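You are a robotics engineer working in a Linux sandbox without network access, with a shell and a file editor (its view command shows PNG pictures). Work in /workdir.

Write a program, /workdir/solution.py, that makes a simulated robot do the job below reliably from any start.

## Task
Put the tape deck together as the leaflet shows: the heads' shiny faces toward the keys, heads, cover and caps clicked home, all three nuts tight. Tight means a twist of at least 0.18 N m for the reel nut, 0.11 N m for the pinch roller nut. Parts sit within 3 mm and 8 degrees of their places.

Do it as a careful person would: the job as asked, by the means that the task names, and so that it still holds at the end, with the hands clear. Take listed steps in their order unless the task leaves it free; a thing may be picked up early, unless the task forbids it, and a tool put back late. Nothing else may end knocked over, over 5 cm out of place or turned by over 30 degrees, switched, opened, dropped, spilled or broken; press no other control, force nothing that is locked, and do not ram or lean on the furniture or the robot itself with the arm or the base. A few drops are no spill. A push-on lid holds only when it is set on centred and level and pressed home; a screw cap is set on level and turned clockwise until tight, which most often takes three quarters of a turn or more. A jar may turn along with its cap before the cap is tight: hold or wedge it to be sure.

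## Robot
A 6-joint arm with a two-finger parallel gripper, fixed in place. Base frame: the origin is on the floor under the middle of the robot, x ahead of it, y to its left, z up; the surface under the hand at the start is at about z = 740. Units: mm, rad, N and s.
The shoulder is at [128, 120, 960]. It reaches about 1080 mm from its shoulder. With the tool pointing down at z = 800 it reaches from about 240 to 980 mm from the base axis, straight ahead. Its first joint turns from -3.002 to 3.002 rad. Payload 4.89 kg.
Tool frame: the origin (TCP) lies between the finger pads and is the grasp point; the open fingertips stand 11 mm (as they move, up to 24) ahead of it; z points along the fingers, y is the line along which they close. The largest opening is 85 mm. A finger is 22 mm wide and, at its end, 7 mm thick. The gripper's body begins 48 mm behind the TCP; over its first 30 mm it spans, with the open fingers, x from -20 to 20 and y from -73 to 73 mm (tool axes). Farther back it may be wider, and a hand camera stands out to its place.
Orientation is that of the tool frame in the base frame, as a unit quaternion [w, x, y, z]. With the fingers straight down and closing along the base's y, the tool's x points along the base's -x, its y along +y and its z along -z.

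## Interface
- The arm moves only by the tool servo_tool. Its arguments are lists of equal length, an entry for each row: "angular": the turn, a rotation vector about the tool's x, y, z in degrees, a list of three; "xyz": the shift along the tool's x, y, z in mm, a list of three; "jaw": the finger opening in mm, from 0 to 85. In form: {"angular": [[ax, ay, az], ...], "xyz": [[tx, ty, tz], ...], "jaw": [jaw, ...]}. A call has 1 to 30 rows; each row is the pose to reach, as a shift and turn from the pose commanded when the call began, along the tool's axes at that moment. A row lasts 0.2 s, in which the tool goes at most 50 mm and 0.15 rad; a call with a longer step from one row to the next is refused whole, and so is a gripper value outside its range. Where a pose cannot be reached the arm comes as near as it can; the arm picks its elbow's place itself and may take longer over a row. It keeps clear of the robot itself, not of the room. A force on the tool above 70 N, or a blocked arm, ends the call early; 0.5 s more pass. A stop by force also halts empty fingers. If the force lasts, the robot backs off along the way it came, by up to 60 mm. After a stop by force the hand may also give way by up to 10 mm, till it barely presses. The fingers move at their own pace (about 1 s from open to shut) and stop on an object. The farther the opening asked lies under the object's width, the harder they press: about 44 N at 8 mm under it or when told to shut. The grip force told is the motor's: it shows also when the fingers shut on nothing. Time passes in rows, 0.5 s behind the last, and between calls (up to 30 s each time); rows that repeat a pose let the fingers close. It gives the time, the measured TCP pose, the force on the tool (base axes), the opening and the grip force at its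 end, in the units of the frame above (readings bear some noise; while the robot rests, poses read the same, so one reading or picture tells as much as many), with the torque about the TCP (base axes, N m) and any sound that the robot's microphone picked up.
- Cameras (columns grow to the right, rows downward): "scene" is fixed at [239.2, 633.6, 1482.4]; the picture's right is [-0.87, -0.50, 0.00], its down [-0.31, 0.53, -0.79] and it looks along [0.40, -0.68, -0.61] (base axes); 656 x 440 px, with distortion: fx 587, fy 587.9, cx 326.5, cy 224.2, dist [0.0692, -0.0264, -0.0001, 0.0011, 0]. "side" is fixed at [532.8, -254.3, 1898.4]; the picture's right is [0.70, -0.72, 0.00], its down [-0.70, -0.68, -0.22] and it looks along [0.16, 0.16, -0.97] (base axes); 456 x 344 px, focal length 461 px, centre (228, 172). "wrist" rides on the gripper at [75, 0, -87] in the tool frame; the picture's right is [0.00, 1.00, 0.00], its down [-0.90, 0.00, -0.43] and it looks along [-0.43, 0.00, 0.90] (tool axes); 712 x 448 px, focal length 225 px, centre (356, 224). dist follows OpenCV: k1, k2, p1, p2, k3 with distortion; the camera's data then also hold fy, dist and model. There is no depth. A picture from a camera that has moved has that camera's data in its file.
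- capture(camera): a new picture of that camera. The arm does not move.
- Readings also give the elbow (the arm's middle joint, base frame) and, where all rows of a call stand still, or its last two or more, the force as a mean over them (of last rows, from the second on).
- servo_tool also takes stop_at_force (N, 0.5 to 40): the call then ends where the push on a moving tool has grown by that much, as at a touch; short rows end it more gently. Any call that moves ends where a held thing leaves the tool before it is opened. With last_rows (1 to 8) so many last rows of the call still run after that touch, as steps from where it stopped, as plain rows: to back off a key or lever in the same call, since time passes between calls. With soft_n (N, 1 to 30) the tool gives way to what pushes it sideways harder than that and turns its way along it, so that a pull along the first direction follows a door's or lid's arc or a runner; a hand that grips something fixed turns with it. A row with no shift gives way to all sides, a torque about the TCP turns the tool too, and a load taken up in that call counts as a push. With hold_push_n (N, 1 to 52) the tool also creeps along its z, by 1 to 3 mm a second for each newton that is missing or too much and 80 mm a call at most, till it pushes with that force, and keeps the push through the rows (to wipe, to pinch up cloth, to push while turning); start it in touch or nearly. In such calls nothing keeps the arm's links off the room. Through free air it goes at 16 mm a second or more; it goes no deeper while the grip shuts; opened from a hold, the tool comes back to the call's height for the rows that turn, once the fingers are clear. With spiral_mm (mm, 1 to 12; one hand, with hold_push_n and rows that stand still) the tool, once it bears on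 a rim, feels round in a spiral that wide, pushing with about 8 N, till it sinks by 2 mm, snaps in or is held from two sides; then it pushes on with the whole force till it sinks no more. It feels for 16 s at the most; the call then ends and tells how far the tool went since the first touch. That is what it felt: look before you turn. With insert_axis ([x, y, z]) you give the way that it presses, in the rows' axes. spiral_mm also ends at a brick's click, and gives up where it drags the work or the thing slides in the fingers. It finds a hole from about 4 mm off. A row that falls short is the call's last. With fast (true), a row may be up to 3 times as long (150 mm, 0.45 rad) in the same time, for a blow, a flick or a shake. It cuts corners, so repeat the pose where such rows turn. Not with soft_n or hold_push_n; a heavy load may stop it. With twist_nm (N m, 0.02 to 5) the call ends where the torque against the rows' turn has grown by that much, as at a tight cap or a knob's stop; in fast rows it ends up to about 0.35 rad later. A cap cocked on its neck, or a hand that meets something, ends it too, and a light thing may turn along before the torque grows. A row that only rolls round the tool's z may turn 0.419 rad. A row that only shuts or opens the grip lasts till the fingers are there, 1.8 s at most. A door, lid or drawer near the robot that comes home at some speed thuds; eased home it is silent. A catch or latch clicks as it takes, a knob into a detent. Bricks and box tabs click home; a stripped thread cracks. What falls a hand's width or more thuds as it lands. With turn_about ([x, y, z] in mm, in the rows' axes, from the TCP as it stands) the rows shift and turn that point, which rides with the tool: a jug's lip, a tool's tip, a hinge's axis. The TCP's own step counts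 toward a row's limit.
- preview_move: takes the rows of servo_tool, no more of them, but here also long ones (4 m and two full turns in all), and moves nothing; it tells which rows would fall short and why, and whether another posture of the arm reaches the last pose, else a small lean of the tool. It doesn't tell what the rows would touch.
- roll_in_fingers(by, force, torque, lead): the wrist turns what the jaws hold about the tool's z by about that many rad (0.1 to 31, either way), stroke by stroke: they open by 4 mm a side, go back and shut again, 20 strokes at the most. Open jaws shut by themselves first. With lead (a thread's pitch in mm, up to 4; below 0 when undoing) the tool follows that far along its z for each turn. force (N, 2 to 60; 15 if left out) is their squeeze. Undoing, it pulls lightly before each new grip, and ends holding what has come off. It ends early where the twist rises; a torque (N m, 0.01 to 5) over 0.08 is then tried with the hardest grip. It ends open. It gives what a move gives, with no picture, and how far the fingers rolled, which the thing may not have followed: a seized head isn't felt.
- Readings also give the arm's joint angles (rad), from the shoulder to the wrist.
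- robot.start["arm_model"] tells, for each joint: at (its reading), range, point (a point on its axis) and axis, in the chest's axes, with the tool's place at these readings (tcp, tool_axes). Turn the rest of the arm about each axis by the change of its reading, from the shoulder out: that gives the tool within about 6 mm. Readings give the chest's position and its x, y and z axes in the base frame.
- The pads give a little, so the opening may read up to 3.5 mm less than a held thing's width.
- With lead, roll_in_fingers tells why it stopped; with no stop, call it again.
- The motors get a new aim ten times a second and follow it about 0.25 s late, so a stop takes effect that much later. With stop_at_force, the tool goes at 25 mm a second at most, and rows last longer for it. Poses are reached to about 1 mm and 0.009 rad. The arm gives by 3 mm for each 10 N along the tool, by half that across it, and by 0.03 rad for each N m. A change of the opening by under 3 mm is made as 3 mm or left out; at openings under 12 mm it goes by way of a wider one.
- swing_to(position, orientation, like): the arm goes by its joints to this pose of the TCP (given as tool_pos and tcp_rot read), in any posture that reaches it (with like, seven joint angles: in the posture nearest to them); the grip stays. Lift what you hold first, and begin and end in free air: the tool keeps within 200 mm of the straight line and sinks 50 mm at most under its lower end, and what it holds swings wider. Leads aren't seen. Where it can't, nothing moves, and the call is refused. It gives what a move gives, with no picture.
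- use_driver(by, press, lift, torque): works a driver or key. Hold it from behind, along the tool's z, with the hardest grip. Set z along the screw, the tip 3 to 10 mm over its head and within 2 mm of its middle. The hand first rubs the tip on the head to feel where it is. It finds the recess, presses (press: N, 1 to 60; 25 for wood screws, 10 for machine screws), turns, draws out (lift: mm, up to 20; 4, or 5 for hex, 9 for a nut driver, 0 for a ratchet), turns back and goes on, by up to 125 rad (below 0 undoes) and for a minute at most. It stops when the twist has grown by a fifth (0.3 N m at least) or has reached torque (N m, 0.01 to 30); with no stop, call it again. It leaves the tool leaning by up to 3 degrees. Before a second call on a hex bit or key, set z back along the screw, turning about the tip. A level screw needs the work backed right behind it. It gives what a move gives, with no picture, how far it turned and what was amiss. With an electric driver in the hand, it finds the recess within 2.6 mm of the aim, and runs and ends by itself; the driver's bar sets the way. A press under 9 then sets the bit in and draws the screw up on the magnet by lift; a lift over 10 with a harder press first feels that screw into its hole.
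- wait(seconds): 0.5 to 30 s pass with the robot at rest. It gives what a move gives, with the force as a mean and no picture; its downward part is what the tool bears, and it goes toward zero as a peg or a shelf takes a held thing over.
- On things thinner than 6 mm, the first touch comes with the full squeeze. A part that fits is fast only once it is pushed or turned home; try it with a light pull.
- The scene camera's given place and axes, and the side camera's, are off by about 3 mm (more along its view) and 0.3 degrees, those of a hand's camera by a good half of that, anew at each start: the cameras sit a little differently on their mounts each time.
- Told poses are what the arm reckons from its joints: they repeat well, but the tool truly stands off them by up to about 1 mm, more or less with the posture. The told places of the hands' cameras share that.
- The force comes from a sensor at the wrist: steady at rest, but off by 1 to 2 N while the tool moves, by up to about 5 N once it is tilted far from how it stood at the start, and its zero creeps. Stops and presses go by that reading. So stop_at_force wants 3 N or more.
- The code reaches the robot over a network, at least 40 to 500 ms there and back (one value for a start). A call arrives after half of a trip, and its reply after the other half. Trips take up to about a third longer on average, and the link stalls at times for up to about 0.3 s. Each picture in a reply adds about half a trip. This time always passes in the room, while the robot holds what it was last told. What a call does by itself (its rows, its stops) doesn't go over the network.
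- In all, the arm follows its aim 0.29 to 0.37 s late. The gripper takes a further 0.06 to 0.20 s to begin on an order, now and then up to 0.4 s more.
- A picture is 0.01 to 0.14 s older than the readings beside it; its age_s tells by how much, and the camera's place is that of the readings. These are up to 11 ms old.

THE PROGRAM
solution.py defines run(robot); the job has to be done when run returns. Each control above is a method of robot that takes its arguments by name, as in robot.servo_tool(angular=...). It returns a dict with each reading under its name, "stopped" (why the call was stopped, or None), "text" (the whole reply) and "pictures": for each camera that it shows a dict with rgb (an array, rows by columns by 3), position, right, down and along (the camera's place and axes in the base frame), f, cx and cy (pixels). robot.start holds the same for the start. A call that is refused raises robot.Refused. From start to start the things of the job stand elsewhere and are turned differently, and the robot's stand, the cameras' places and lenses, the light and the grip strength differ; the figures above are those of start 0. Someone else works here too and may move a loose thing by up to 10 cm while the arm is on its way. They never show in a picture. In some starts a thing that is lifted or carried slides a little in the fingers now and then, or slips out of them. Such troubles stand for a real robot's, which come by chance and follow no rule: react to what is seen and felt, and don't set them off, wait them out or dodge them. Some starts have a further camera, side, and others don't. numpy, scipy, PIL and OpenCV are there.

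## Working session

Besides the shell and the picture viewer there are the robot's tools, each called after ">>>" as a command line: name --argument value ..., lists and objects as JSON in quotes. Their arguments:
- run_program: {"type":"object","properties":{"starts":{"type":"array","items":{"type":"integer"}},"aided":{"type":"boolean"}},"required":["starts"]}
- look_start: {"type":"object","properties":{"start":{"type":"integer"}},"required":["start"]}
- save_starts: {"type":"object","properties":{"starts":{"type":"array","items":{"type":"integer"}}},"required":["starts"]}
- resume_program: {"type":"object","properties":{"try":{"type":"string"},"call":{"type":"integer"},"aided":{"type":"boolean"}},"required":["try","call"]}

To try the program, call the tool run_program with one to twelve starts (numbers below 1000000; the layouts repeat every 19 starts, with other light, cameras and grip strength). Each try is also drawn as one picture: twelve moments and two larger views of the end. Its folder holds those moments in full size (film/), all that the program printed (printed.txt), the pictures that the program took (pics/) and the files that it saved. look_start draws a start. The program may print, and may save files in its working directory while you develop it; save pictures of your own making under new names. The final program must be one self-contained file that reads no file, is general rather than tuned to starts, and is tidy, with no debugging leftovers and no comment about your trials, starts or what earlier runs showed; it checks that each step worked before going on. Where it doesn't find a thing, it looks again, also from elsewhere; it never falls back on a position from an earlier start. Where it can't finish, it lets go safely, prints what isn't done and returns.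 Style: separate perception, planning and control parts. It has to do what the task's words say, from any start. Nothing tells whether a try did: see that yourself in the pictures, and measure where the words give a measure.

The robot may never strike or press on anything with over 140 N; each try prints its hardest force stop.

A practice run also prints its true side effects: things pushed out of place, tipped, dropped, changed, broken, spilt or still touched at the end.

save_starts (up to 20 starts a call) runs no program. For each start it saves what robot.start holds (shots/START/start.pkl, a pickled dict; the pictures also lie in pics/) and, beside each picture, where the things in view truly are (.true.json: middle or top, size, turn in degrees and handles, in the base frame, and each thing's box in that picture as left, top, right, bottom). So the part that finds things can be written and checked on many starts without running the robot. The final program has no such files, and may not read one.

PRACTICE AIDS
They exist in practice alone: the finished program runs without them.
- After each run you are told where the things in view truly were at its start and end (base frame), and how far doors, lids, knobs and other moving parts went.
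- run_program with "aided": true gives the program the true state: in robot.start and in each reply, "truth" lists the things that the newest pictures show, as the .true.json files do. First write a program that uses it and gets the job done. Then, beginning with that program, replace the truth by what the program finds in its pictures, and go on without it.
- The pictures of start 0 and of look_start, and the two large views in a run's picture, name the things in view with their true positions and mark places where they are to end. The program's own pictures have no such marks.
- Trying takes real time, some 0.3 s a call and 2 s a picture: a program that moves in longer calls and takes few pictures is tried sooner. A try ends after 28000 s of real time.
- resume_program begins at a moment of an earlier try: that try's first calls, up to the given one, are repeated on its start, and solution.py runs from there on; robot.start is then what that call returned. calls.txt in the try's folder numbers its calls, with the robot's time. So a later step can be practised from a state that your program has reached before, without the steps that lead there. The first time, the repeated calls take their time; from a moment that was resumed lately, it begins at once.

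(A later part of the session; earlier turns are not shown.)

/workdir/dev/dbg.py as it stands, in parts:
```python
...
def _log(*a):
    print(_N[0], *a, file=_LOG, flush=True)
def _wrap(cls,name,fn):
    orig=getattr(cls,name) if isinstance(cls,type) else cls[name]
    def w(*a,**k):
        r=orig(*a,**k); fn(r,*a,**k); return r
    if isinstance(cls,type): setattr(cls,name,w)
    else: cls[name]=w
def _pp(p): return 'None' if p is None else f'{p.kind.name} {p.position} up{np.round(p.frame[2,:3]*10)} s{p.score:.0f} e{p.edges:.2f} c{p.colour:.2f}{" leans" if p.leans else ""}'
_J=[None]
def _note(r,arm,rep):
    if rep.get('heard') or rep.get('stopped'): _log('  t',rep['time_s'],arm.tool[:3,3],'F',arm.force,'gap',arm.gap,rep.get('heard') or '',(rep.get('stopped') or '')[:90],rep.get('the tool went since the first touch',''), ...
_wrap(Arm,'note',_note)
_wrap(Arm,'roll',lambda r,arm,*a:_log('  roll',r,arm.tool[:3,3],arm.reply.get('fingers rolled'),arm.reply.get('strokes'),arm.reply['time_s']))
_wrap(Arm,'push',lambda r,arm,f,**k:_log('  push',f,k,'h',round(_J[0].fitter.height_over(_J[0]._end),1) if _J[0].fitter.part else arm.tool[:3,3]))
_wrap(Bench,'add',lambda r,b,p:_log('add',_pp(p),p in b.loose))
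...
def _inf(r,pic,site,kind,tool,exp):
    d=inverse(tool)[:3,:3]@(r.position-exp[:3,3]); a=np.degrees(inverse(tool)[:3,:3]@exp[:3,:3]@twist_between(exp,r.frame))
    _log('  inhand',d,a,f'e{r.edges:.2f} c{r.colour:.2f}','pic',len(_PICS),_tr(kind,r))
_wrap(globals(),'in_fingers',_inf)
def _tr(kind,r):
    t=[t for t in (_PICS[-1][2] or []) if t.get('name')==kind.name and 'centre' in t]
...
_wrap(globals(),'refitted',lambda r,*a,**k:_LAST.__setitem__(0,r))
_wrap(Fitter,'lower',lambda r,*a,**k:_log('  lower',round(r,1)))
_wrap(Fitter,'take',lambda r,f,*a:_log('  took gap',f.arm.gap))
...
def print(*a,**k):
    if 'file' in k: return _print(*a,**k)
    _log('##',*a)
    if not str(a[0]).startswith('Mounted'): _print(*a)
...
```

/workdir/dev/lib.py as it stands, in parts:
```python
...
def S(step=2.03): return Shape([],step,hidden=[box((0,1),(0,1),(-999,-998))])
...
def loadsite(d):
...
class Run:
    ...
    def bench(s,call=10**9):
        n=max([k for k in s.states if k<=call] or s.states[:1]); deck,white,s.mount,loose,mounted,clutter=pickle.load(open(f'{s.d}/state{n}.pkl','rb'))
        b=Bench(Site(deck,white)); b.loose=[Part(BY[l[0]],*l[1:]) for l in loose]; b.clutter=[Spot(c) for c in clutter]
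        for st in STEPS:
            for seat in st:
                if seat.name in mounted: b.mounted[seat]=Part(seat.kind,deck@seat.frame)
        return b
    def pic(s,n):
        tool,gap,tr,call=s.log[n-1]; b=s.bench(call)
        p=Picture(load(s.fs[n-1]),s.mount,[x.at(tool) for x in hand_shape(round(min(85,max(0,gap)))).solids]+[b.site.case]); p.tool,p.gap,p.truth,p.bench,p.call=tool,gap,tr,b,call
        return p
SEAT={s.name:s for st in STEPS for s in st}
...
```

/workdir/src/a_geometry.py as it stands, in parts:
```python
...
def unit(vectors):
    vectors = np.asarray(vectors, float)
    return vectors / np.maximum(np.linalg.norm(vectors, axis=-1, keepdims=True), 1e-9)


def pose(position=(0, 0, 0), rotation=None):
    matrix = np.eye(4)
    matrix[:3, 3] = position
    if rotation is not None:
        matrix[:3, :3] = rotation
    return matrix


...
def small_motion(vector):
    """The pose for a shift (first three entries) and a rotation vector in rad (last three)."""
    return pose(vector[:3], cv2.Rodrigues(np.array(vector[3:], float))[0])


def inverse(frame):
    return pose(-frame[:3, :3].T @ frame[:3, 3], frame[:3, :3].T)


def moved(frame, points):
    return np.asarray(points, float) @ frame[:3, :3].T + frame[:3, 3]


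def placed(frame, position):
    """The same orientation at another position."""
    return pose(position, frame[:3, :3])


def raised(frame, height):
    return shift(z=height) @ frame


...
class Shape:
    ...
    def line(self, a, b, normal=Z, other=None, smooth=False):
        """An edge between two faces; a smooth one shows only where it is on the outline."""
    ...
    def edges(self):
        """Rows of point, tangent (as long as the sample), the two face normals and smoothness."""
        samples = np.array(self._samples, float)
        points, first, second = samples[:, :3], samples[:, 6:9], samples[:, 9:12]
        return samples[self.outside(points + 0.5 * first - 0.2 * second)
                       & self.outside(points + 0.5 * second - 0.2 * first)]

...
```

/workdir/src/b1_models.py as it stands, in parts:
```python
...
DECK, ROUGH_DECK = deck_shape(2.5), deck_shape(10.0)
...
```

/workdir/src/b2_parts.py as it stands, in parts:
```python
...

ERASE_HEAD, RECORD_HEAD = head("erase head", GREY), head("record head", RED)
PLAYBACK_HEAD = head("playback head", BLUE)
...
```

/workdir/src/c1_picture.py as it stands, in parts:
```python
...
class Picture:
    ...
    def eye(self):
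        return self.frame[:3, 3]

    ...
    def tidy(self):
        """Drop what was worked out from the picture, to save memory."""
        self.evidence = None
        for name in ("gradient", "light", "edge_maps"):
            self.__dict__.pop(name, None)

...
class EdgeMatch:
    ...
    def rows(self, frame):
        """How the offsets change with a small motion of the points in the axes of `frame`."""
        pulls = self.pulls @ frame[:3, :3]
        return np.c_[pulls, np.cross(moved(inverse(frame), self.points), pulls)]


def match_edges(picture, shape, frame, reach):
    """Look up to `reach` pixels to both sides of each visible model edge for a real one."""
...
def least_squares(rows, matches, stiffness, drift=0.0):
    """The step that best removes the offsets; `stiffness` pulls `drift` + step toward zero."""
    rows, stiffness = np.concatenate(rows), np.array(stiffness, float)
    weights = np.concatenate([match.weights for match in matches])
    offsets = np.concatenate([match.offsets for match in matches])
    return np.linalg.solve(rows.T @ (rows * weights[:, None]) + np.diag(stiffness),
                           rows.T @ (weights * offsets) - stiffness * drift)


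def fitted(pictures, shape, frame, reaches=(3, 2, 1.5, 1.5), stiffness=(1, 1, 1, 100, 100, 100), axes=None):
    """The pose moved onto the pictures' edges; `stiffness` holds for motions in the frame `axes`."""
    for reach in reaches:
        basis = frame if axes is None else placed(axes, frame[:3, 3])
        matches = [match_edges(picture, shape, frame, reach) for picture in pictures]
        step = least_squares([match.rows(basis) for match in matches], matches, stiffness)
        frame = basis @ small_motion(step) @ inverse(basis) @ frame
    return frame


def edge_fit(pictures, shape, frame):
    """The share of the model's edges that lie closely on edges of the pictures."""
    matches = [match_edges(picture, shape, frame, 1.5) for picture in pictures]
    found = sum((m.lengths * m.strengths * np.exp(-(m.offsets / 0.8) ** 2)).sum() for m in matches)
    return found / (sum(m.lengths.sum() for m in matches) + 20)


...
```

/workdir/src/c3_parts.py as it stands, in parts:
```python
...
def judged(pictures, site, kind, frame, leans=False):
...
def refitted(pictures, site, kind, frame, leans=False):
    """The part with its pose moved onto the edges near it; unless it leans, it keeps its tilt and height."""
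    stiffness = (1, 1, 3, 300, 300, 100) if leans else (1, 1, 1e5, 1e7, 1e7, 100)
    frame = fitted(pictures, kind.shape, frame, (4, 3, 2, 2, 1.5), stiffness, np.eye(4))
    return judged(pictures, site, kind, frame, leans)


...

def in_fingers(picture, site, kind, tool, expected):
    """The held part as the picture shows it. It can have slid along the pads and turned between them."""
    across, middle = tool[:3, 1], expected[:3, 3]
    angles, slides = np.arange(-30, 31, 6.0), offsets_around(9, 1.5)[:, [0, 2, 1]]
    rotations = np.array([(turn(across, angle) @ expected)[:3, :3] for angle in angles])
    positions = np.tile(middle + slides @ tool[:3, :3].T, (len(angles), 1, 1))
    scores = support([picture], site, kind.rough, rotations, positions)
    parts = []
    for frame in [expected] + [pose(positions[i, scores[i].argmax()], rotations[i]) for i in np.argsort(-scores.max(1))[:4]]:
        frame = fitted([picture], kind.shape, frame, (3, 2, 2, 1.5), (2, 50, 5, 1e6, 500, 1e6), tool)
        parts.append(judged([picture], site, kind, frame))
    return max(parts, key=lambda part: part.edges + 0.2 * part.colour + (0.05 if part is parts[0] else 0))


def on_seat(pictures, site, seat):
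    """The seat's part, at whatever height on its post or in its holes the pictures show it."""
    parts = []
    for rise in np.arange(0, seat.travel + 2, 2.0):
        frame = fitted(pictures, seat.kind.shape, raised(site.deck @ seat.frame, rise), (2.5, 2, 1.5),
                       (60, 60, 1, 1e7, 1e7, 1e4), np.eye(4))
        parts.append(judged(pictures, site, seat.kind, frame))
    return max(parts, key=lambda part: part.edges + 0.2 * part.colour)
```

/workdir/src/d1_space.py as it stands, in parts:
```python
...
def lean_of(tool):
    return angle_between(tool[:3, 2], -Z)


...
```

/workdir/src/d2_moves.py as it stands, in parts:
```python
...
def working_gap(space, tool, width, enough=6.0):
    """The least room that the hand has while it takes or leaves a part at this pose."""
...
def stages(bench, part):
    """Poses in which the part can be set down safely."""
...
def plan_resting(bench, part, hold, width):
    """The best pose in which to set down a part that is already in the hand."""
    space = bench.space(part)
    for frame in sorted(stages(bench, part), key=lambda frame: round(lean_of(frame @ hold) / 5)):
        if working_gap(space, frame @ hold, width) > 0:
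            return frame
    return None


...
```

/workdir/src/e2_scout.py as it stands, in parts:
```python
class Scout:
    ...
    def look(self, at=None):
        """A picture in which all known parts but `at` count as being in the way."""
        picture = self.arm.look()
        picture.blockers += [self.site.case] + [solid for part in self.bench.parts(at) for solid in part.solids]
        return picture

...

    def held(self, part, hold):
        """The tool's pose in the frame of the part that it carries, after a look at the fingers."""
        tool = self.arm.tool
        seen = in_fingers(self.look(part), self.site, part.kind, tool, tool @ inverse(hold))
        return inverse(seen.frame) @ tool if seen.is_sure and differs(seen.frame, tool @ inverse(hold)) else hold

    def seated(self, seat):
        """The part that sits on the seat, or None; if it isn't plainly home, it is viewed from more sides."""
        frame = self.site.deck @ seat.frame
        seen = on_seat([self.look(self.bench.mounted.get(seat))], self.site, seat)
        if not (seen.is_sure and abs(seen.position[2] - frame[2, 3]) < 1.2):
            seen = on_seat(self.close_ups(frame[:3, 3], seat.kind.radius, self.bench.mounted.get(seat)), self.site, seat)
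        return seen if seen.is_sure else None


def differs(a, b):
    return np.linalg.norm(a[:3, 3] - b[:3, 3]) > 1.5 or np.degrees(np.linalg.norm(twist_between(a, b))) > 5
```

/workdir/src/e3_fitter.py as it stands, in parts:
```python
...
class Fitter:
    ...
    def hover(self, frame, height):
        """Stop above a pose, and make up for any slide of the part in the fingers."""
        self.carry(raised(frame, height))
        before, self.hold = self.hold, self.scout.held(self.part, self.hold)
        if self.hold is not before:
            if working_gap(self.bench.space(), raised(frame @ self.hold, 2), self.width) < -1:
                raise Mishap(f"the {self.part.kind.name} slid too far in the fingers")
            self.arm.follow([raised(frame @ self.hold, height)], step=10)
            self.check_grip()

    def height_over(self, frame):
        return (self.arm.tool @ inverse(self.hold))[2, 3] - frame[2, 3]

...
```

View /tmp/a.png

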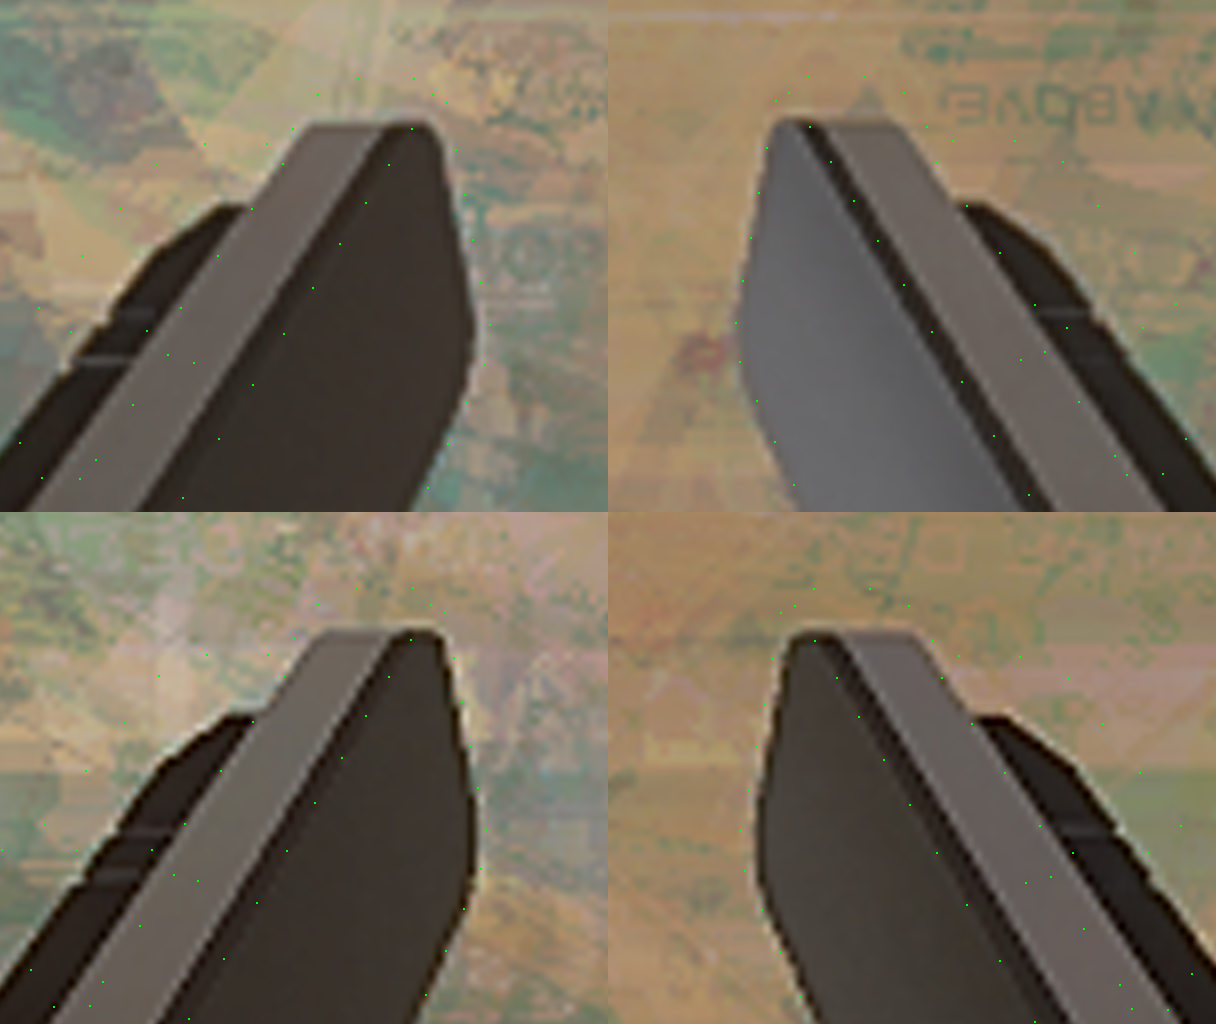

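```bash
cd /workdir && cat > dev/t17.py <<'E'
exec(open('/workdir/dev/lib.py').read())
data=[]
for s in (0,1,2,3,4,7,8,9,11,13,15,17):
    site,ps=loadsite(f'011_start{s}'); p=ps[5]; p.rgb=np.mean([q.rgb for q in ps[:16]],0).astype(np.uint8); p.blockers=[]
    p.frame=inverse(p.log[1])@p.frame; data.append(p)
P=dict(outer=49.9,tip=11.1,seam=43.7,padtip=10.8,far=-10.5)
def lines(P,side):
    return dict(outer=((11,side*P['outer'],-24),(11,side*P['outer'],9),X,side*Y),
      tip=((11,side*44.5,P['tip']),(11,side*49,P['tip']),X,Z),
      seam=((11,side*P['seam'],-24),(11,side*P['seam'],9),X,side*Y),
      padtip=((-7,side*42.6,P['padtip']),(7,side*42.6,P['padtip']),-side*Y,Z),
      far=((P['far'],side*42.6,-22),(P['far'],side*42.6,5),-side*Y,X))
for it,reach in enumerate((3,2.5,2.5)):
    for k in P:
        out=[]
        for p in data:
            v=[]
            for side in (-1,1):
                a,b,n,d=lines(P,side)[k]; m=match_edges(p,S(1.5).line(a,b,n),np.eye(4),reach)
                g=m.pulls@d; v.append((m.weights*g*m.offsets).sum()/(m.weights*g*g).sum())
            out.append(v)
        out=np.array(out); P[k]+=np.median(out.mean(1))
        if it==2: print(k,round(P[k],2),'sym',out.mean(1),'asym',(out[:,1]-out[:,0])/2)
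E
python dev/t17.py
```

```text
outer 49.06 sym [-0.36 -0.36 -0.32 -0.39 -0.05 -0.14  0.61  0.04  0.27 -0.09 -0.6   0.89] asym [-0.47 -0.14  0.38  0.32 -0.79  0.19  0.43 -0.59 -0.72  0.03 -0.1  -0.09]
tip 10.4 sym [-0.37 -0.27 -0.32  1.24 -0.14  1.08 -2.13 -0.45  0.31  0.93  0.62 -1.79] asym [-0.47 -0.21 -0.38  0.05  0.09 -0.21  0.14 -0.38 -0.01  1.1  -0.34  0.18]
seam 43.86 sym [-0.11 -0.31 -0.43 -0.18  0.09  0.14  0.03  0.17 -0.04  0.08 -0.42  0.98] asym [-0.48 -0.12  0.7   0.31 -0.9   0.19 -0.23 -0.62 -1.16  0.02 -0.16 -0.09]
padtip 9.91 sym [ 0.44 -0.93 -0.04 -0.58  0.1   0.1   0.65 -0.96 -0.26 -0.01  0.01  0.11] asym [ 1.09  0.14 -1.54 -0.81  2.25 -0.42 -0.91  1.61  2.91  0.27  0.46  1.08]
far -11.02 sym [-0.35 -0.11 -0.51 -0.25  0.09 -0.06  1.27  0.39  0.24  0.07 -0.65  1.9 ] asym [-0.98 -0.33  1.32  0.59 -1.8   0.36  1.11 -1.34 -2.47  0.01 -0.28 -0.72]
```

```bash
cd /workdir && cat > dev/t18.py <<'E'
exec(open('/workdir/dev/lib.py').read())
data=[]
for s in (0,1,2,3,4,7,8,9,11,13,15,17):
    site,ps=loadsite(f'011_start{s}'); ps=ps[:16]; data.append((s,site.deck,ps))
def fingers(P):
    sh=S(1.5)
    for side in (-1,1):
        for k in ('outer','seam'): sh.line((11,side*P[k],-24),(11,side*P[k],9),X)
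        sh.line((11,side*44.5,P['tip']),(11,side*48.5,P['tip']),X)
        sh.line((-7,side*42.6,P['padtip']),(7,side*42.6,P['padtip']),-side*Y).line((P['far'],side*42.6,-22),(P['far'],side*42.6,5),-side*Y)
    return sh
P=dict(outer=49.06,tip=10.4,seam=43.86,padtip=9.9,far=-11.)
def cal(ps,deck,F,kz):
    mount=np.zeros(6); import copy
    mean=copy.copy(ps[0]); mean.tidy(); mean.rgb=np.mean([q.rgb for q in ps],0).astype(np.uint8); mean.blockers=[]; tool=ps[0].log[1]
    for reach in (5,4,3,2,2,1.5,1.5,1.5):
        for p in ps+[mean]: p.frame=p.told@small_motion(mount)
        ms=[match_edges(p,DECK,deck,reach) for p in ps]; rows=[np.c_[m.rows(deck),-m.rows(p.frame)] for m,p in zip(ms,ps)]
        if F and reach<=3:
            m=match_edges(mean,F,tool,reach); m.strengths=m.strengths*3; ms.append(m); rows.append(np.c_[0*m.rows(deck),-m.rows(mean.frame)])
        st=least_squares(rows,ms,[1,1,kz,1e12,1e12,1]+[2]*3+[1e6]*3,np.r_[0,0,deck[2,3]-749,0,0,0,mount]); deck,mount=deck@small_motion(st[:6]),mount+st[6:]
    f=edge_fit(ps,DECK,deck); g=edge_fit([mean],fingers(P),tool)
    for p in ps: p.tidy()
    return f'{deck[:3,3]} {mount[:3]} {np.degrees(mount[3:])} {f:.3f} {g:.2f}'
for s,deck,ps in data:
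    print(s,cal(ps,deck,None,1e9)); print('  ',cal(ps,deck,fingers(P),1));  print('  ',cal(ps,deck,fingers(P),1e9))
E
python dev/t18.py
```

```text
0 [785.87 -70.72 749.  ] [ 1.19  0.37 -0.32] [-0.14  0.13  0.07] 0.734 0.48
   [785.93 -70.62 747.12] [ 1.17 -0.61  1.58] [-0.2   0.15  0.06] 0.680 0.54
   [785.87 -70.73 749.  ] [ 1.17  0.41 -0.31] [-0.13  0.13  0.08] 0.733 0.49
1 [785.16 -19.83 749.  ] [ 0.3   2.3  -2.84] [ 0.07 -0.03  0.08] 0.713 0.14
   [785.18 -19.85 749.12] [ 0.17  1.83 -2.92] [-0.04 -0.02  0.09] 0.679 0.38
   [785.16 -19.83 749.  ] [ 0.14  1.98 -2.92] [-0.   -0.01  0.09] 0.707 0.32
2 [735.87  81.   749.  ] [-0.87 -0.81 -0.65] [ 0.12 -0.1  -0.02] 0.744 0.12
   [735.86  81.   749.71] [-0.91 -0.47 -1.29] [ 0.14 -0.09 -0.02] 0.746 0.13
   [735.87  81.   749.  ] [-0.94 -0.64 -0.62] [ 0.16 -0.09 -0.02] 0.742 0.13
3 [568.61 471.23 749.  ] [0.88 0.57 1.19] [-0.03  0.02  0.1 ] 0.767 0.33
   [568.55 471.32 747.95] [ 0.79 -0.09  2.49] [-0.09  0.04  0.1 ] 0.659 0.38
   [568.61 471.23 749.  ] [0.85 0.68 1.21] [-0.    0.02  0.1 ] 0.767 0.36
4 [785.18 -21.03 749.  ] [-0.37  0.87 -2.22] [ 0.2   0.05 -0.11] 0.731 0.10
   [785.17 -21.03 749.55] [-0.47  0.81 -2.78] [ 0.15  0.06 -0.1 ] 0.724 0.18
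   [785.17 -21.03 749.  ] [-0.48  0.63 -2.26] [ 0.16  0.06 -0.11] 0.726 0.15
7 [533.83 577.01 749.  ] [-0.1  -2.51 -0.71] [-0.02 -0.13  0.05] 0.781 0.23
   [533.86 577.   748.68] [-0.26 -2.33 -0.34] [ 0.04 -0.11  0.05] 0.776 0.30
   [533.86 577.   749.  ] [-0.26 -2.28 -0.66] [ 0.03 -0.11  0.05] 0.778 0.30
8 [684.72  30.54 749.  ] [-0.16 -1.66  0.97] [ 0.04 -0.11  0.05] 0.751 0.02
   [684.67  30.59 748.1 ] [ 0.29 -2.13  1.86] [ 0.01 -0.17 -0.01] 0.664 0.15
   [684.72  30.54 749.  ] [ 0.03 -1.78  0.95] [ 0.02 -0.13  0.04] 0.747 0.04
9 [685.01  28.97 749.  ] [-0.69 -1.36 -1.67] [-0.07 -0.03  0.06] 0.713 0.08
   [685.    28.95 750.07] [-0.81 -1.23 -2.72] [-0.11 -0.02  0.07] 0.707 0.18
   [685.    28.95 749.  ] [-0.85 -1.57 -1.72] [-0.11 -0.01  0.07] 0.707 0.13
11 [685.53 -70.75 749.  ] [ 0.18 -0.41  1.7 ] [0.02 0.15 0.09] 0.666 0.08
   [685.52 -70.76 751.34] [-0.03  0.24 -0.53] [-0.01  0.17  0.11] 0.660 0.20
   [685.52 -70.75 749.  ] [-0.01 -0.51  1.67] [-0.    0.17  0.11] 0.661 0.12
13 [735.47  29.12 749.  ] [-0.07  0.47 -6.36] [-0.09  0.28 -0.06] 0.704 0.02
   [735.46  29.21 744.38] [-0.17 -0.86 -1.91] [-0.03  0.29 -0.06] 0.702 0.16
   [735.47  29.11 749.  ] [-0.13  0.55 -6.36] [-0.07  0.29 -0.06] 0.707 0.02
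15 [736.14 -20.06 749.  ] [-0.71  0.41 -0.74] [-0.08  0.16  0.04] 0.778 0.10
   [736.14 -20.08 749.49] [-0.89  0.5  -1.22] [-0.1   0.18  0.05] 0.773 0.15
   [736.14 -20.07 749.  ] [-0.87  0.32 -0.77] [-0.1   0.18  0.05] 0.774 0.15
17 [684.29 -20.7  749.  ] [-2.64  1.05  3.46] [ 0.05 -0.08  0.08] 0.734 0.19
   [684.29 -20.68 748.95] [-2.29  0.9   3.49] [ 0.02 -0.13  0.06] 0.721 0.48
   [684.29 -20.67 749.  ] [-2.29  0.93  3.46] [ 0.03 -0.13  0.06] 0.722 0.48
```

```bash
cd /workdir && python - <<'E'
p='src/c1_picture.py'; s=open(p).read()
a=s.index('def fitted('); b=s.index('def edge_fit(')
s=s[:a]+'''def fitted(pictures, shape, frame, reaches, stiffness, axes=np.eye(4), is_anchored=False):
    """The pose moved onto the pictures' edges.

    `stiffness` resists shifts and turns in the frame `axes`: of each step, or if anchored of their sum.
    """
    drift = np.zeros(6)
    for reach in reaches:
        basis = placed(axes, frame[:3, 3])
        matches = [match_edges(picture, shape, frame, reach) for picture in pictures]
        step = least_squares([match.rows(basis) for match in matches], matches, stiffness, drift * is_anchored)
        frame, drift = basis @ small_motion(step) @ inverse(basis) @ frame, drift + step
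    return frame


'''+s[b:]
open(p,'w').write(s)
p='src/c3_parts.py'; s=open(p).read()
s=s.replace("stiffness, np.eye(4))","stiffness)").replace("(60, 60, 1, 1e7, 1e7, 1e4), np.eye(4))","(60, 60, 1, 1e7, 1e7, 1e4))")
a=s.index('def in_fingers('); b=s.index('def on_seat(')
s=s[:a]+'''def in_fingers(picture, site, kind, tool, expected):
    """The held part as the picture shows it."""
    axes = pose(rotation=np.stack([unit(np.cross(tool[:3, 1], Z)), tool[:3, 1], unit(np.cross(np.cross(tool[:3, 1], Z), tool[:3, 1]))], 1))
    frame = fitted([picture], kind.shape, expected, (4, 3, 2, 2, 1.5), (25, 5, 2, 1e6, 1e4, 1e6), axes, True)
    return judged([picture], site, kind, frame)


def deck_in_view(picture, site):
    """The deck's pose as one picture shows it, which takes in the arm's error in this very posture."""
    return fitted([picture], DECK, site.deck, (3, 2, 1.5, 1.5), (30, 30, 1e6, 1e12, 1e12, 1e6), is_anchored=True)


'''+s[b:]
open(p,'w').write(s)
p='src/e2_scout.py'; s=open(p).read()
a=s.index('    def held('); b=s.index('    def seated(')
s=s[:a]+'''    def held(self, part, hold):
        """The tool's pose in the frame of the part that it carries, after a look at the fingers."""
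        tool, picture = self.arm.tool, self.look(part)
        seen = in_fingers(picture, self.site, part.kind, tool, tool @ inverse(hold))
        picture.blockers += seen.solids
        error = moved(deck_in_view(picture, self.site) @ inverse(self.site.deck), seen.position) - seen.position
        return inverse(placed(tool @ inverse(hold), seen.position - error)) @ tool if seen.edges > 0.3 else hold

'''+s[b:]
s=s[:s.index('\n\ndef differs')]
open(p,'w').write(s)
p='src/e3_fitter.py'; s=open(p).read()
s=s.replace("self.width) < -1:","self.width) < -2:")
open(p,'w').write(s)
p='src/d2_moves.py'; s=open(p).read()
s=s.replace('''    for frame in sorted(stages(bench, part), key=lambda frame: round(lean_of(frame @ hold) / 5)):
        if working_gap(space, frame @ hold, width) > 0:
            return frame
''','''    frames = sorted(stages(bench, part), key=lambda frame: round(lean_of(frame @ hold) / 5))
    for drop in (0, 3, 6, 10):
        for frame in frames:
            if working_gap(space, raised(frame @ hold, drop), width) > 0:
                return raised(frame, drop)
''')
open(p,'w').write(s)
p='dev/dbg.py'; s=open(p).read()
s=s.replace("d=inverse(tool)[:3,:3]@(r.position-exp[:3,3]);","d=r.position-exp[:3,3]; _INH.append((len(_PICS),kind.name,exp)); pickle.dump(_INH,open('inhand.pkl','wb'));").replace("_J=[None]","_J=[None]; _INH=[]")
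s=s.replace("_log('  inhand',d,a,","_log('  inhand',d,round(a[1]),").replace("_wrap(globals(),'in_fingers',_inf)","_wrap(globals(),'in_fingers',_inf)\n_wrap(globals(),'deck_in_view',lambda r,p,s:_log('  deck',r[:2,3]-s.deck[:2,3]))")
s=s.replace("'h',round(_J[0].fitter.height_over(_J[0]._end),1) if","'at',(arm.tool@inverse(_J[0].fitter.hold))[:3,3]-_J[0]._end[:3,3] if")
s=s.replace("_wrap(Fitter,'lower',lambda r,*a,**k:_log('  lower',round(r,1)))","_wrap(Fitter,'lower',lambda r,f,fr,**k:_log('  lower',(f.arm.tool@inverse(f.hold))[:3,3]-fr[:3,3]))")
s=s.replace("(rep.get('stopped') or '')[:90]","(rep.get('stopped') or '').replace('stopped in row','r').split(';')[0][:70]")
open(p,'w').write(s)
E
cat > dev/t15.py <<'E'
exec(open('/workdir/dev/lib.py').read())
r=Run('013_start0'); rows=[]
for n,name in ((74,'erase head'),(77,'record head')):
    p=r.pic(n); s=SEAT[name]; F=raised(p.bench.site.deck@s.frame,17)
    seen=in_fingers(p,p.bench.site,s.kind,p.tool,F); p.blockers+=seen.solids
    print(seen.position-F[:3,3],seen.edges,seen.colour,deck_in_view(p,p.bench.site)[:3,3]-p.bench.site.deck[:3,3],edge_fit([p],DECK,p.bench.site.deck))
E
python dev/t15.py; sh build.sh dev/dbg.py
```

```text
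[ 1.25 -0.   -0.33] 0.47136703713784434 0.12168862383939234 [ 0.04  0.12 -0.  ] 0.6152905598927624
[0.6  0.04 1.78] 0.47213345865356915 -0.01231335602277938 [ 0.38  0.22 -0.  ] 0.45970211668536176
2132 solution.py
```

>>> run_program --starts '[0,1,5,6,7,13]' --aided true

```text
start 0: the program ran to its end; ended at 498 s after 287 calls; force stops 0; side effects: none; picture: runs/014_start0/film.png
truly, at the start (base frame, mm): reel platter middle [817.0, 152.0, 754.0], turned -90.0 degrees; supply reel middle [913.0, 252.0, 755.0], turned -90.0 degrees; guide roller middle [565.0, -15.0, 747.0], turned -17.0 degrees; reel platter middle [535.0, -144.0, 745.0], turned 98.0 degrees; take-up reel middle [913.0, -392.0, 755.0], turned -90.0 degrees; guide roller middle [646.0, -452.0, 756.0], turned -128.0 degrees; capstan sleeve middle [650.0, 256.0, 759.0], turned -61.0 degrees; pinch roller middle [598.0, -109.0, 746.0], turned 12.0 degrees; reel nut middle [803.0, 275.0, 757.0], turned -90.0 degrees; roller cap middle [719.0, 124.0, 755.0], turned -111.0 degrees; reel nut middle [594.0, -369.0, 748.0], turned -121.0 degrees; roller cap middle [551.0, -231.0, 746.0], turned 138.0 degrees; erase head middle [631.0, 107.0, 751.0], turned 180.0 degrees; record head middle [596.0, 175.0, 748.0], turned -101.0 degrees; playback head middle [585.0, 137.0, 748.0], turned 56.0 degrees; head cover middle [685.0, -360.0, 767.0], turned -90.0 degrees
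truly, at the end (base frame, mm): reel platter middle [817.0, 152.0, 754.0], turned -90.0 degrees; supply reel middle [913.0, 252.0, 755.0], turned -90.0 degrees; guide roller middle [565.0, -15.0, 747.0], turned -17.0 degrees; reel platter middle [535.0, -144.0, 745.0], turned 98.0 degrees; take-up reel middle [913.0, -392.0, 755.0], turned -90.0 degrees; guide roller middle [646.0, -452.0, 756.0], turned -128.0 degrees; capstan sleeve middle [650.0, 256.0, 759.0], turned -61.0 degrees; pinch roller middle [598.0, -109.0, 746.0], turned 12.0 degrees; reel nut middle [803.0, 275.0, 757.0], turned -90.0 degrees; roller cap middle [719.0, 124.0, 755.0], turned -111.0 degrees; reel nut middle [594.0, -369.0, 748.0], turned -121.0 degrees; roller cap middle [551.0, -231.0, 746.0], turned 138.0 degrees; erase head middle [732.0, -22.0, 822.0], turned -90.0 degrees; record head middle [732.0, -50.0, 823.0], turned -90.0 degrees; playback head middle [500.0, 292.0, 748.0], turned -44.0 degrees; head cover middle [685.0, -360.0, 767.0], turned -90.0 degrees
Again: the way to the playback head was blocked
Again: the way to the playback head was blocked
Again: the way to the playback head was blocked
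Again: the way to the playback head was blocked
Again: the way to the playback head was blocked
Again: the way to the playback head was blocked
Again: the way to the playback head was blocked
Again: the way to the playback head was blocked
Again: the way to the playback head was blocked
Stopped: the playback head could not be mounted
Not done: playback head, head cover, capstan sleeve, pinch roller, pinch roller nut, left guide roller, right guide roller, left roller cap, right roller cap, left reel platter, right reel platter, supply reel, take-up reel, left reel nut, right reel nut

start 1: the program ran to its end; ended at 723 s after 344 calls; force stops 0; side effects: none; picture: runs/014_start1/film.png
truly, at the start (base frame, mm): reel platter middle [817.0, 202.0, 754.0], turned -90.0 degrees; supply reel middle [913.0, 302.0, 755.0], turned -90.0 degrees; guide roller middle [638.0, 417.0, 747.0], turned -21.0 degrees; reel platter middle [817.0, -242.0, 754.0], turned -90.0 degrees; take-up reel middle [913.0, -342.0, 755.0], turned -90.0 degrees; guide roller middle [601.0, -249.0, 747.0], turned 52.0 degrees; capstan sleeve middle [604.0, 292.0, 750.0], turned -11.0 degrees; pinch roller middle [528.0, -210.0, 746.0], turned 158.0 degrees; reel nut middle [950.0, 203.0, 757.0], turned -11.0 degrees; roller cap middle [573.0, 118.0, 746.0], turned 108.0 degrees; reel nut middle [633.0, -331.0, 752.0], turned 91.0 degrees; roller cap middle [625.0, -159.0, 746.0], turned 114.0 degrees; erase head middle [654.0, 304.0, 757.0], turned 62.0 degrees; record head middle [649.0, 160.0, 757.0], turned 82.0 degrees; playback head middle [599.0, 159.0, 748.0], turned -160.0 degrees; head cover middle [644.0, -421.0, 757.0], turned 161.0 degrees
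truly, at the end (base frame, mm): reel platter middle [817.0, 202.0, 754.0], turned -90.0 degrees; supply reel middle [913.0, 302.0, 755.0], turned -90.0 degrees; guide roller middle [555.0, 420.0, 747.0], turned -22.0 degrees; reel platter middle [817.0, -242.0, 754.0], turned -90.0 degrees; take-up reel middle [913.0, -342.0, 755.0], turned -90.0 degrees; guide roller middle [601.0, -249.0, 747.0], turned 52.0 degrees; capstan sleeve middle [535.0, 281.0, 750.0], turned -27.0 degrees; pinch roller middle [528.0, -210.0, 746.0], turned 158.0 degrees; reel nut middle [950.0, 203.0, 757.0], turned -11.0 degrees; roller cap middle [573.0, 118.0, 746.0], turned 108.0 degrees; reel nut middle [633.0, -331.0, 752.0], turned 91.0 degrees; roller cap middle [625.0, -159.0, 746.0], turned 114.0 degrees; erase head middle [654.0, 304.0, 757.0], turned 62.0 degrees; record head middle [649.0, 160.0, 757.0], turned 82.0 degrees; playback head middle [599.0, 159.0, 748.0], turned -160.0 degrees; head cover middle [644.0, -421.0, 757.0], turned 161.0 degrees
Stopped: the erase head could not be mounted
Not done: erase head, record head, playback head, head cover, capstan sleeve, pinch roller, pinch roller nut, left guide roller, right guide roller, left roller cap, right roller cap, left reel platter, right reel platter, supply reel, take-up reel, left reel nut, right reel nut

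start 5: the program ran to its end; ended at 868 s after 393 calls; force stops 0; side effects: none; picture: runs/014_start5/film.png
truly, at the start (base frame, mm): reel platter middle [767.0, 202.0, 754.0], turned -90.0 degrees; supply reel middle [863.0, 302.0, 755.0], turned -90.0 degrees; guide roller middle [666.0, 376.0, 756.0], turned -113.0 degrees; reel platter middle [458.0, -104.0, 745.0], turned -50.0 degrees; take-up reel middle [863.0, -342.0, 755.0], turned -90.0 degrees; guide roller middle [635.0, -444.0, 747.0], turned 106.0 degrees; capstan sleeve middle [615.0, 220.0, 759.0], turned 77.0 degrees; pinch roller middle [640.0, -211.0, 755.0], turned -55.0 degrees; reel nut middle [753.0, 325.0, 757.0], turned -90.0 degrees; roller cap middle [557.0, 184.0, 746.0], turned 135.0 degrees; reel nut middle [583.0, -376.0, 752.0], turned -138.0 degrees; roller cap middle [562.0, -243.0, 746.0], turned -126.0 degrees; erase head middle [580.0, 287.0, 748.0], turned -80.0 degrees; record head middle [655.0, 173.0, 757.0], turned 4.0 degrees; playback head middle [604.0, 322.0, 757.0], turned -179.0 degrees; head cover middle [635.0, -310.0, 767.0], turned -90.0 degrees
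truly, at the end (base frame, mm): reel platter middle [767.0, 202.0, 754.0], turned -90.0 degrees; supply reel middle [863.0, 302.0, 755.0], turned -90.0 degrees; guide roller middle [524.0, 441.0, 747.0], turned -113.0 degrees; reel platter middle [458.0, -104.0, 745.0], turned -50.0 degrees; take-up reel middle [863.0, -342.0, 755.0], turned -90.0 degrees; guide roller middle [635.0, -444.0, 747.0], turned 106.0 degrees; capstan sleeve middle [485.0, 279.0, 750.0], turned 101.0 degrees; pinch roller middle [640.0, -211.0, 755.0], turned -55.0 degrees; reel nut middle [753.0, 325.0, 757.0], turned -90.0 degrees; roller cap middle [557.0, 184.0, 746.0], turned 135.0 degrees; reel nut middle [582.0, -376.0, 752.0], turned -138.0 degrees; roller cap middle [562.0, -243.0, 746.0], turned -126.0 degrees; erase head middle [682.0, 28.0, 822.0], turned -90.0 degrees; record head middle [682.0, 0.0, 822.0], turned -90.0 degrees; playback head middle [604.0, 322.0, 757.0], turned -178.0 degrees; head cover middle [635.0, -310.0, 767.0], turned -90.0 degrees
Stopped: the playback head could not be mounted
Not done: playback head, head cover, capstan sleeve, pinch roller, pinch roller nut, left guide roller, right guide roller, left roller cap, right roller cap, left reel platter, right reel platter, supply reel, take-up reel, left reel nut, right reel nut

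start 6: the program ran to its end; ended at 727 s after 337 calls; force stops 0; side effects: none; picture: runs/014_start6/film.png
truly, at the start (base frame, mm): reel platter middle [817.0, 252.0, 754.0], turned -90.0 degrees; supply reel middle [913.0, 352.0, 755.0], turned -90.0 degrees; guide roller middle [648.0, 403.0, 756.0], turned 8.0 degrees; reel platter middle [817.0, -192.0, 754.0], turned -90.0 degrees; take-up reel middle [913.0, -292.0, 755.0], turned -90.0 degrees; guide roller middle [633.0, -216.0, 751.0], turned 82.0 degrees; capstan sleeve middle [654.0, 229.0, 759.0], turned -151.0 degrees; pinch roller middle [745.0, -225.0, 755.0], turned -90.0 degrees; reel nut middle [803.0, 375.0, 757.0], turned -90.0 degrees; roller cap middle [530.0, 270.0, 746.0], turned 74.0 degrees; reel nut middle [756.0, -159.0, 757.0], turned 90.0 degrees; roller cap middle [655.0, -378.0, 750.0], turned -150.0 degrees; erase head middle [707.0, 290.0, 757.0], turned 20.0 degrees; record head middle [599.0, 250.0, 748.0], turned -180.0 degrees; playback head middle [712.0, 350.0, 757.0], turned -20.0 degrees; head cover middle [589.0, -56.0, 757.0], turned 76.0 degrees
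truly, at the end (base frame, mm): reel platter middle [474.0, -210.0, 745.0], turned -134.0 degrees; supply reel middle [913.0, 352.0, 755.0], turned -90.0 degrees; guide roller middle [455.0, 510.0, 747.0], turned -119.0 degrees; reel platter middle [817.0, -192.0, 754.0], turned -90.0 degrees; take-up reel middle [913.0, -292.0, 755.0], turned -90.0 degrees; guide roller middle [633.0, -216.0, 751.0], turned 83.0 degrees; capstan sleeve middle [534.0, 130.0, 750.0], turned 137.0 degrees; pinch roller middle [745.0, -225.0, 755.0], turned -90.0 degrees; reel nut middle [474.0, 29.0, 748.0], turned -84.0 degrees; roller cap middle [535.0, 270.0, 746.0], turned -113.0 degrees; reel nut middle [756.0, -159.0, 757.0], turned 90.0 degrees; roller cap middle [655.0, -378.0, 750.0], turned -150.0 degrees; erase head middle [707.0, 290.0, 757.0], turned 20.0 degrees; record head middle [518.0, 410.0, 748.0], turned -74.0 degrees; playback head middle [712.0, 350.0, 757.0], turned -20.0 degrees; head cover middle [589.0, -56.0, 757.0], turned 76.0 degrees
Stopped: the erase head could not be mounted
Not done: erase head, record head, playback head, head cover, capstan sleeve, pinch roller, pinch roller nut, left guide roller, right guide roller, left roller cap, right roller cap, left reel platter, right reel platter, supply reel, take-up reel, left reel nut, right reel nut

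start 7: the program ran to its end; ended at 759 s after 347 calls; force stops 0; side effects: none; picture: runs/014_start7/film.png
truly, at the start (base frame, mm): reel platter middle [399.0, 756.0, 754.0], turned -45.0 degrees; supply reel middle [396.0, 895.0, 755.0], turned -45.0 degrees; guide roller middle [124.0, 559.0, 747.0], turned 139.0 degrees; reel platter middle [713.0, 442.0, 754.0], turned -45.0 degrees; take-up reel middle [852.0, 439.0, 755.0], turned -45.0 degrees; guide roller middle [764.0, 290.0, 756.0], turned -45.0 degrees; capstan sleeve middle [241.0, 701.0, 759.0], turned 72.0 degrees; pinch roller middle [489.0, 303.0, 746.0], turned 174.0 degrees; reel nut middle [302.0, 833.0, 757.0], turned -45.0 degrees; roller cap middle [283.0, 547.0, 746.0], turned 128.0 degrees; reel nut middle [758.0, 205.0, 748.0], turned 23.0 degrees; roller cap middle [725.0, 329.0, 755.0], turned -45.0 degrees; erase head middle [337.0, 639.0, 757.0], turned -174.0 degrees; record head middle [280.0, 653.0, 757.0], turned -138.0 degrees; playback head middle [301.0, 616.0, 757.0], turned -126.0 degrees; head cover middle [604.0, 250.0, 756.0], turned -53.0 degrees
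truly, at the end (base frame, mm): reel platter middle [611.0, 61.0, 745.0], turned -42.0 degrees; supply reel middle [396.0, 895.0, 755.0], turned -45.0 degrees; guide roller middle [124.0, 559.0, 747.0], turned 139.0 degrees; reel platter middle [713.0, 442.0, 754.0], turned -45.0 degrees; take-up reel middle [852.0, 439.0, 755.0], turned -45.0 degrees; guide roller middle [764.0, 290.0, 756.0], turned -45.0 degrees; capstan sleeve middle [31.0, 640.0, 750.0], turned 56.0 degrees; pinch roller middle [489.0, 303.0, 746.0], turned 174.0 degrees; reel nut middle [145.0, 697.0, 748.0], turned -47.0 degrees; roller cap middle [245.0, 542.0, 746.0], turned -57.0 degrees; reel nut middle [758.0, 205.0, 748.0], turned 23.0 degrees; roller cap middle [725.0, 329.0, 755.0], turned -45.0 degrees; erase head middle [337.0, 639.0, 757.0], turned -175.0 degrees; record head middle [280.0, 653.0, 757.0], turned -137.0 degrees; playback head middle [333.0, 428.0, 748.0], turned -74.0 degrees; head cover middle [604.0, 250.0, 756.0], turned -53.0 degrees
Stopped: the erase head could not be mounted
Not done: erase head, record head, playback head, head cover, capstan sleeve, pinch roller, pinch roller nut, left guide roller, right guide roller, left roller cap, right roller cap, left reel platter, right reel platter, supply reel, take-up reel, left reel nut, right reel nut

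start 13: the program ran to its end; ended at 469 s after 250 calls; force stops 0; side effects: none; picture: runs/014_start13/film.png
truly, at the start (base frame, mm): reel platter middle [767.0, 252.0, 754.0], turned -90.0 degrees; supply reel middle [863.0, 352.0, 755.0], turned -90.0 degrees; guide roller middle [604.0, 388.0, 756.0], turned 100.0 degrees; reel platter middle [767.0, -192.0, 754.0], turned -90.0 degrees; take-up reel middle [863.0, -292.0, 755.0], turned -90.0 degrees; guide roller middle [571.0, -71.0, 747.0], turned 139.0 degrees; capstan sleeve middle [496.0, 310.0, 750.0], turned 88.0 degrees; pinch roller middle [586.0, -352.0, 751.0], turned 122.0 degrees; reel nut middle [753.0, 375.0, 757.0], turned -90.0 degrees; roller cap middle [655.0, 208.0, 755.0], turned -148.0 degrees; reel nut middle [518.0, -148.0, 748.0], turned 94.0 degrees; roller cap middle [674.0, -397.0, 746.0], turned -175.0 degrees; erase head middle [543.0, 361.0, 748.0], turned -46.0 degrees; record head middle [554.0, 161.0, 748.0], turned -135.0 degrees; playback head middle [594.0, 216.0, 757.0], turned 168.0 degrees; head cover middle [581.0, -252.0, 756.0], turned 94.0 degrees
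truly, at the end (base frame, mm): reel platter middle [767.0, 252.0, 754.0], turned -90.0 degrees; supply reel middle [863.0, 352.0, 755.0], turned -90.0 degrees; guide roller middle [604.0, 388.0, 756.0], turned 100.0 degrees; reel platter middle [767.0, -192.0, 754.0], turned -90.0 degrees; take-up reel middle [863.0, -292.0, 755.0], turned -90.0 degrees; guide roller middle [571.0, -71.0, 747.0], turned 139.0 degrees; capstan sleeve middle [428.0, 308.0, 750.0], turned 88.0 degrees; pinch roller middle [586.0, -352.0, 751.0], turned 122.0 degrees; reel nut middle [753.0, 375.0, 757.0], turned -90.0 degrees; roller cap middle [655.0, 208.0, 755.0], turned -148.0 degrees; reel nut middle [518.0, -148.0, 748.0], turned 94.0 degrees; roller cap middle [674.0, -397.0, 746.0], turned -175.0 degrees; erase head middle [682.0, 77.0, 824.0], turned -90.0 degrees; record head middle [554.0, 161.0, 748.0], turned -135.0 degrees; playback head middle [594.0, 216.0, 757.0], turned 168.0 degrees; head cover middle [581.0, -252.0, 756.0], turned 94.0 degrees
Again: the erase head is not on its seat
Stopped: the erase head was not found
Not done: erase head, record head, playback head, head cover, capstan sleeve, pinch roller, pinch roller nut, left guide roller, right guide roller, left roller cap, right roller cap, left reel platter, right reel platter, supply reel, take-up reel, left reel nut, right reel nut
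```

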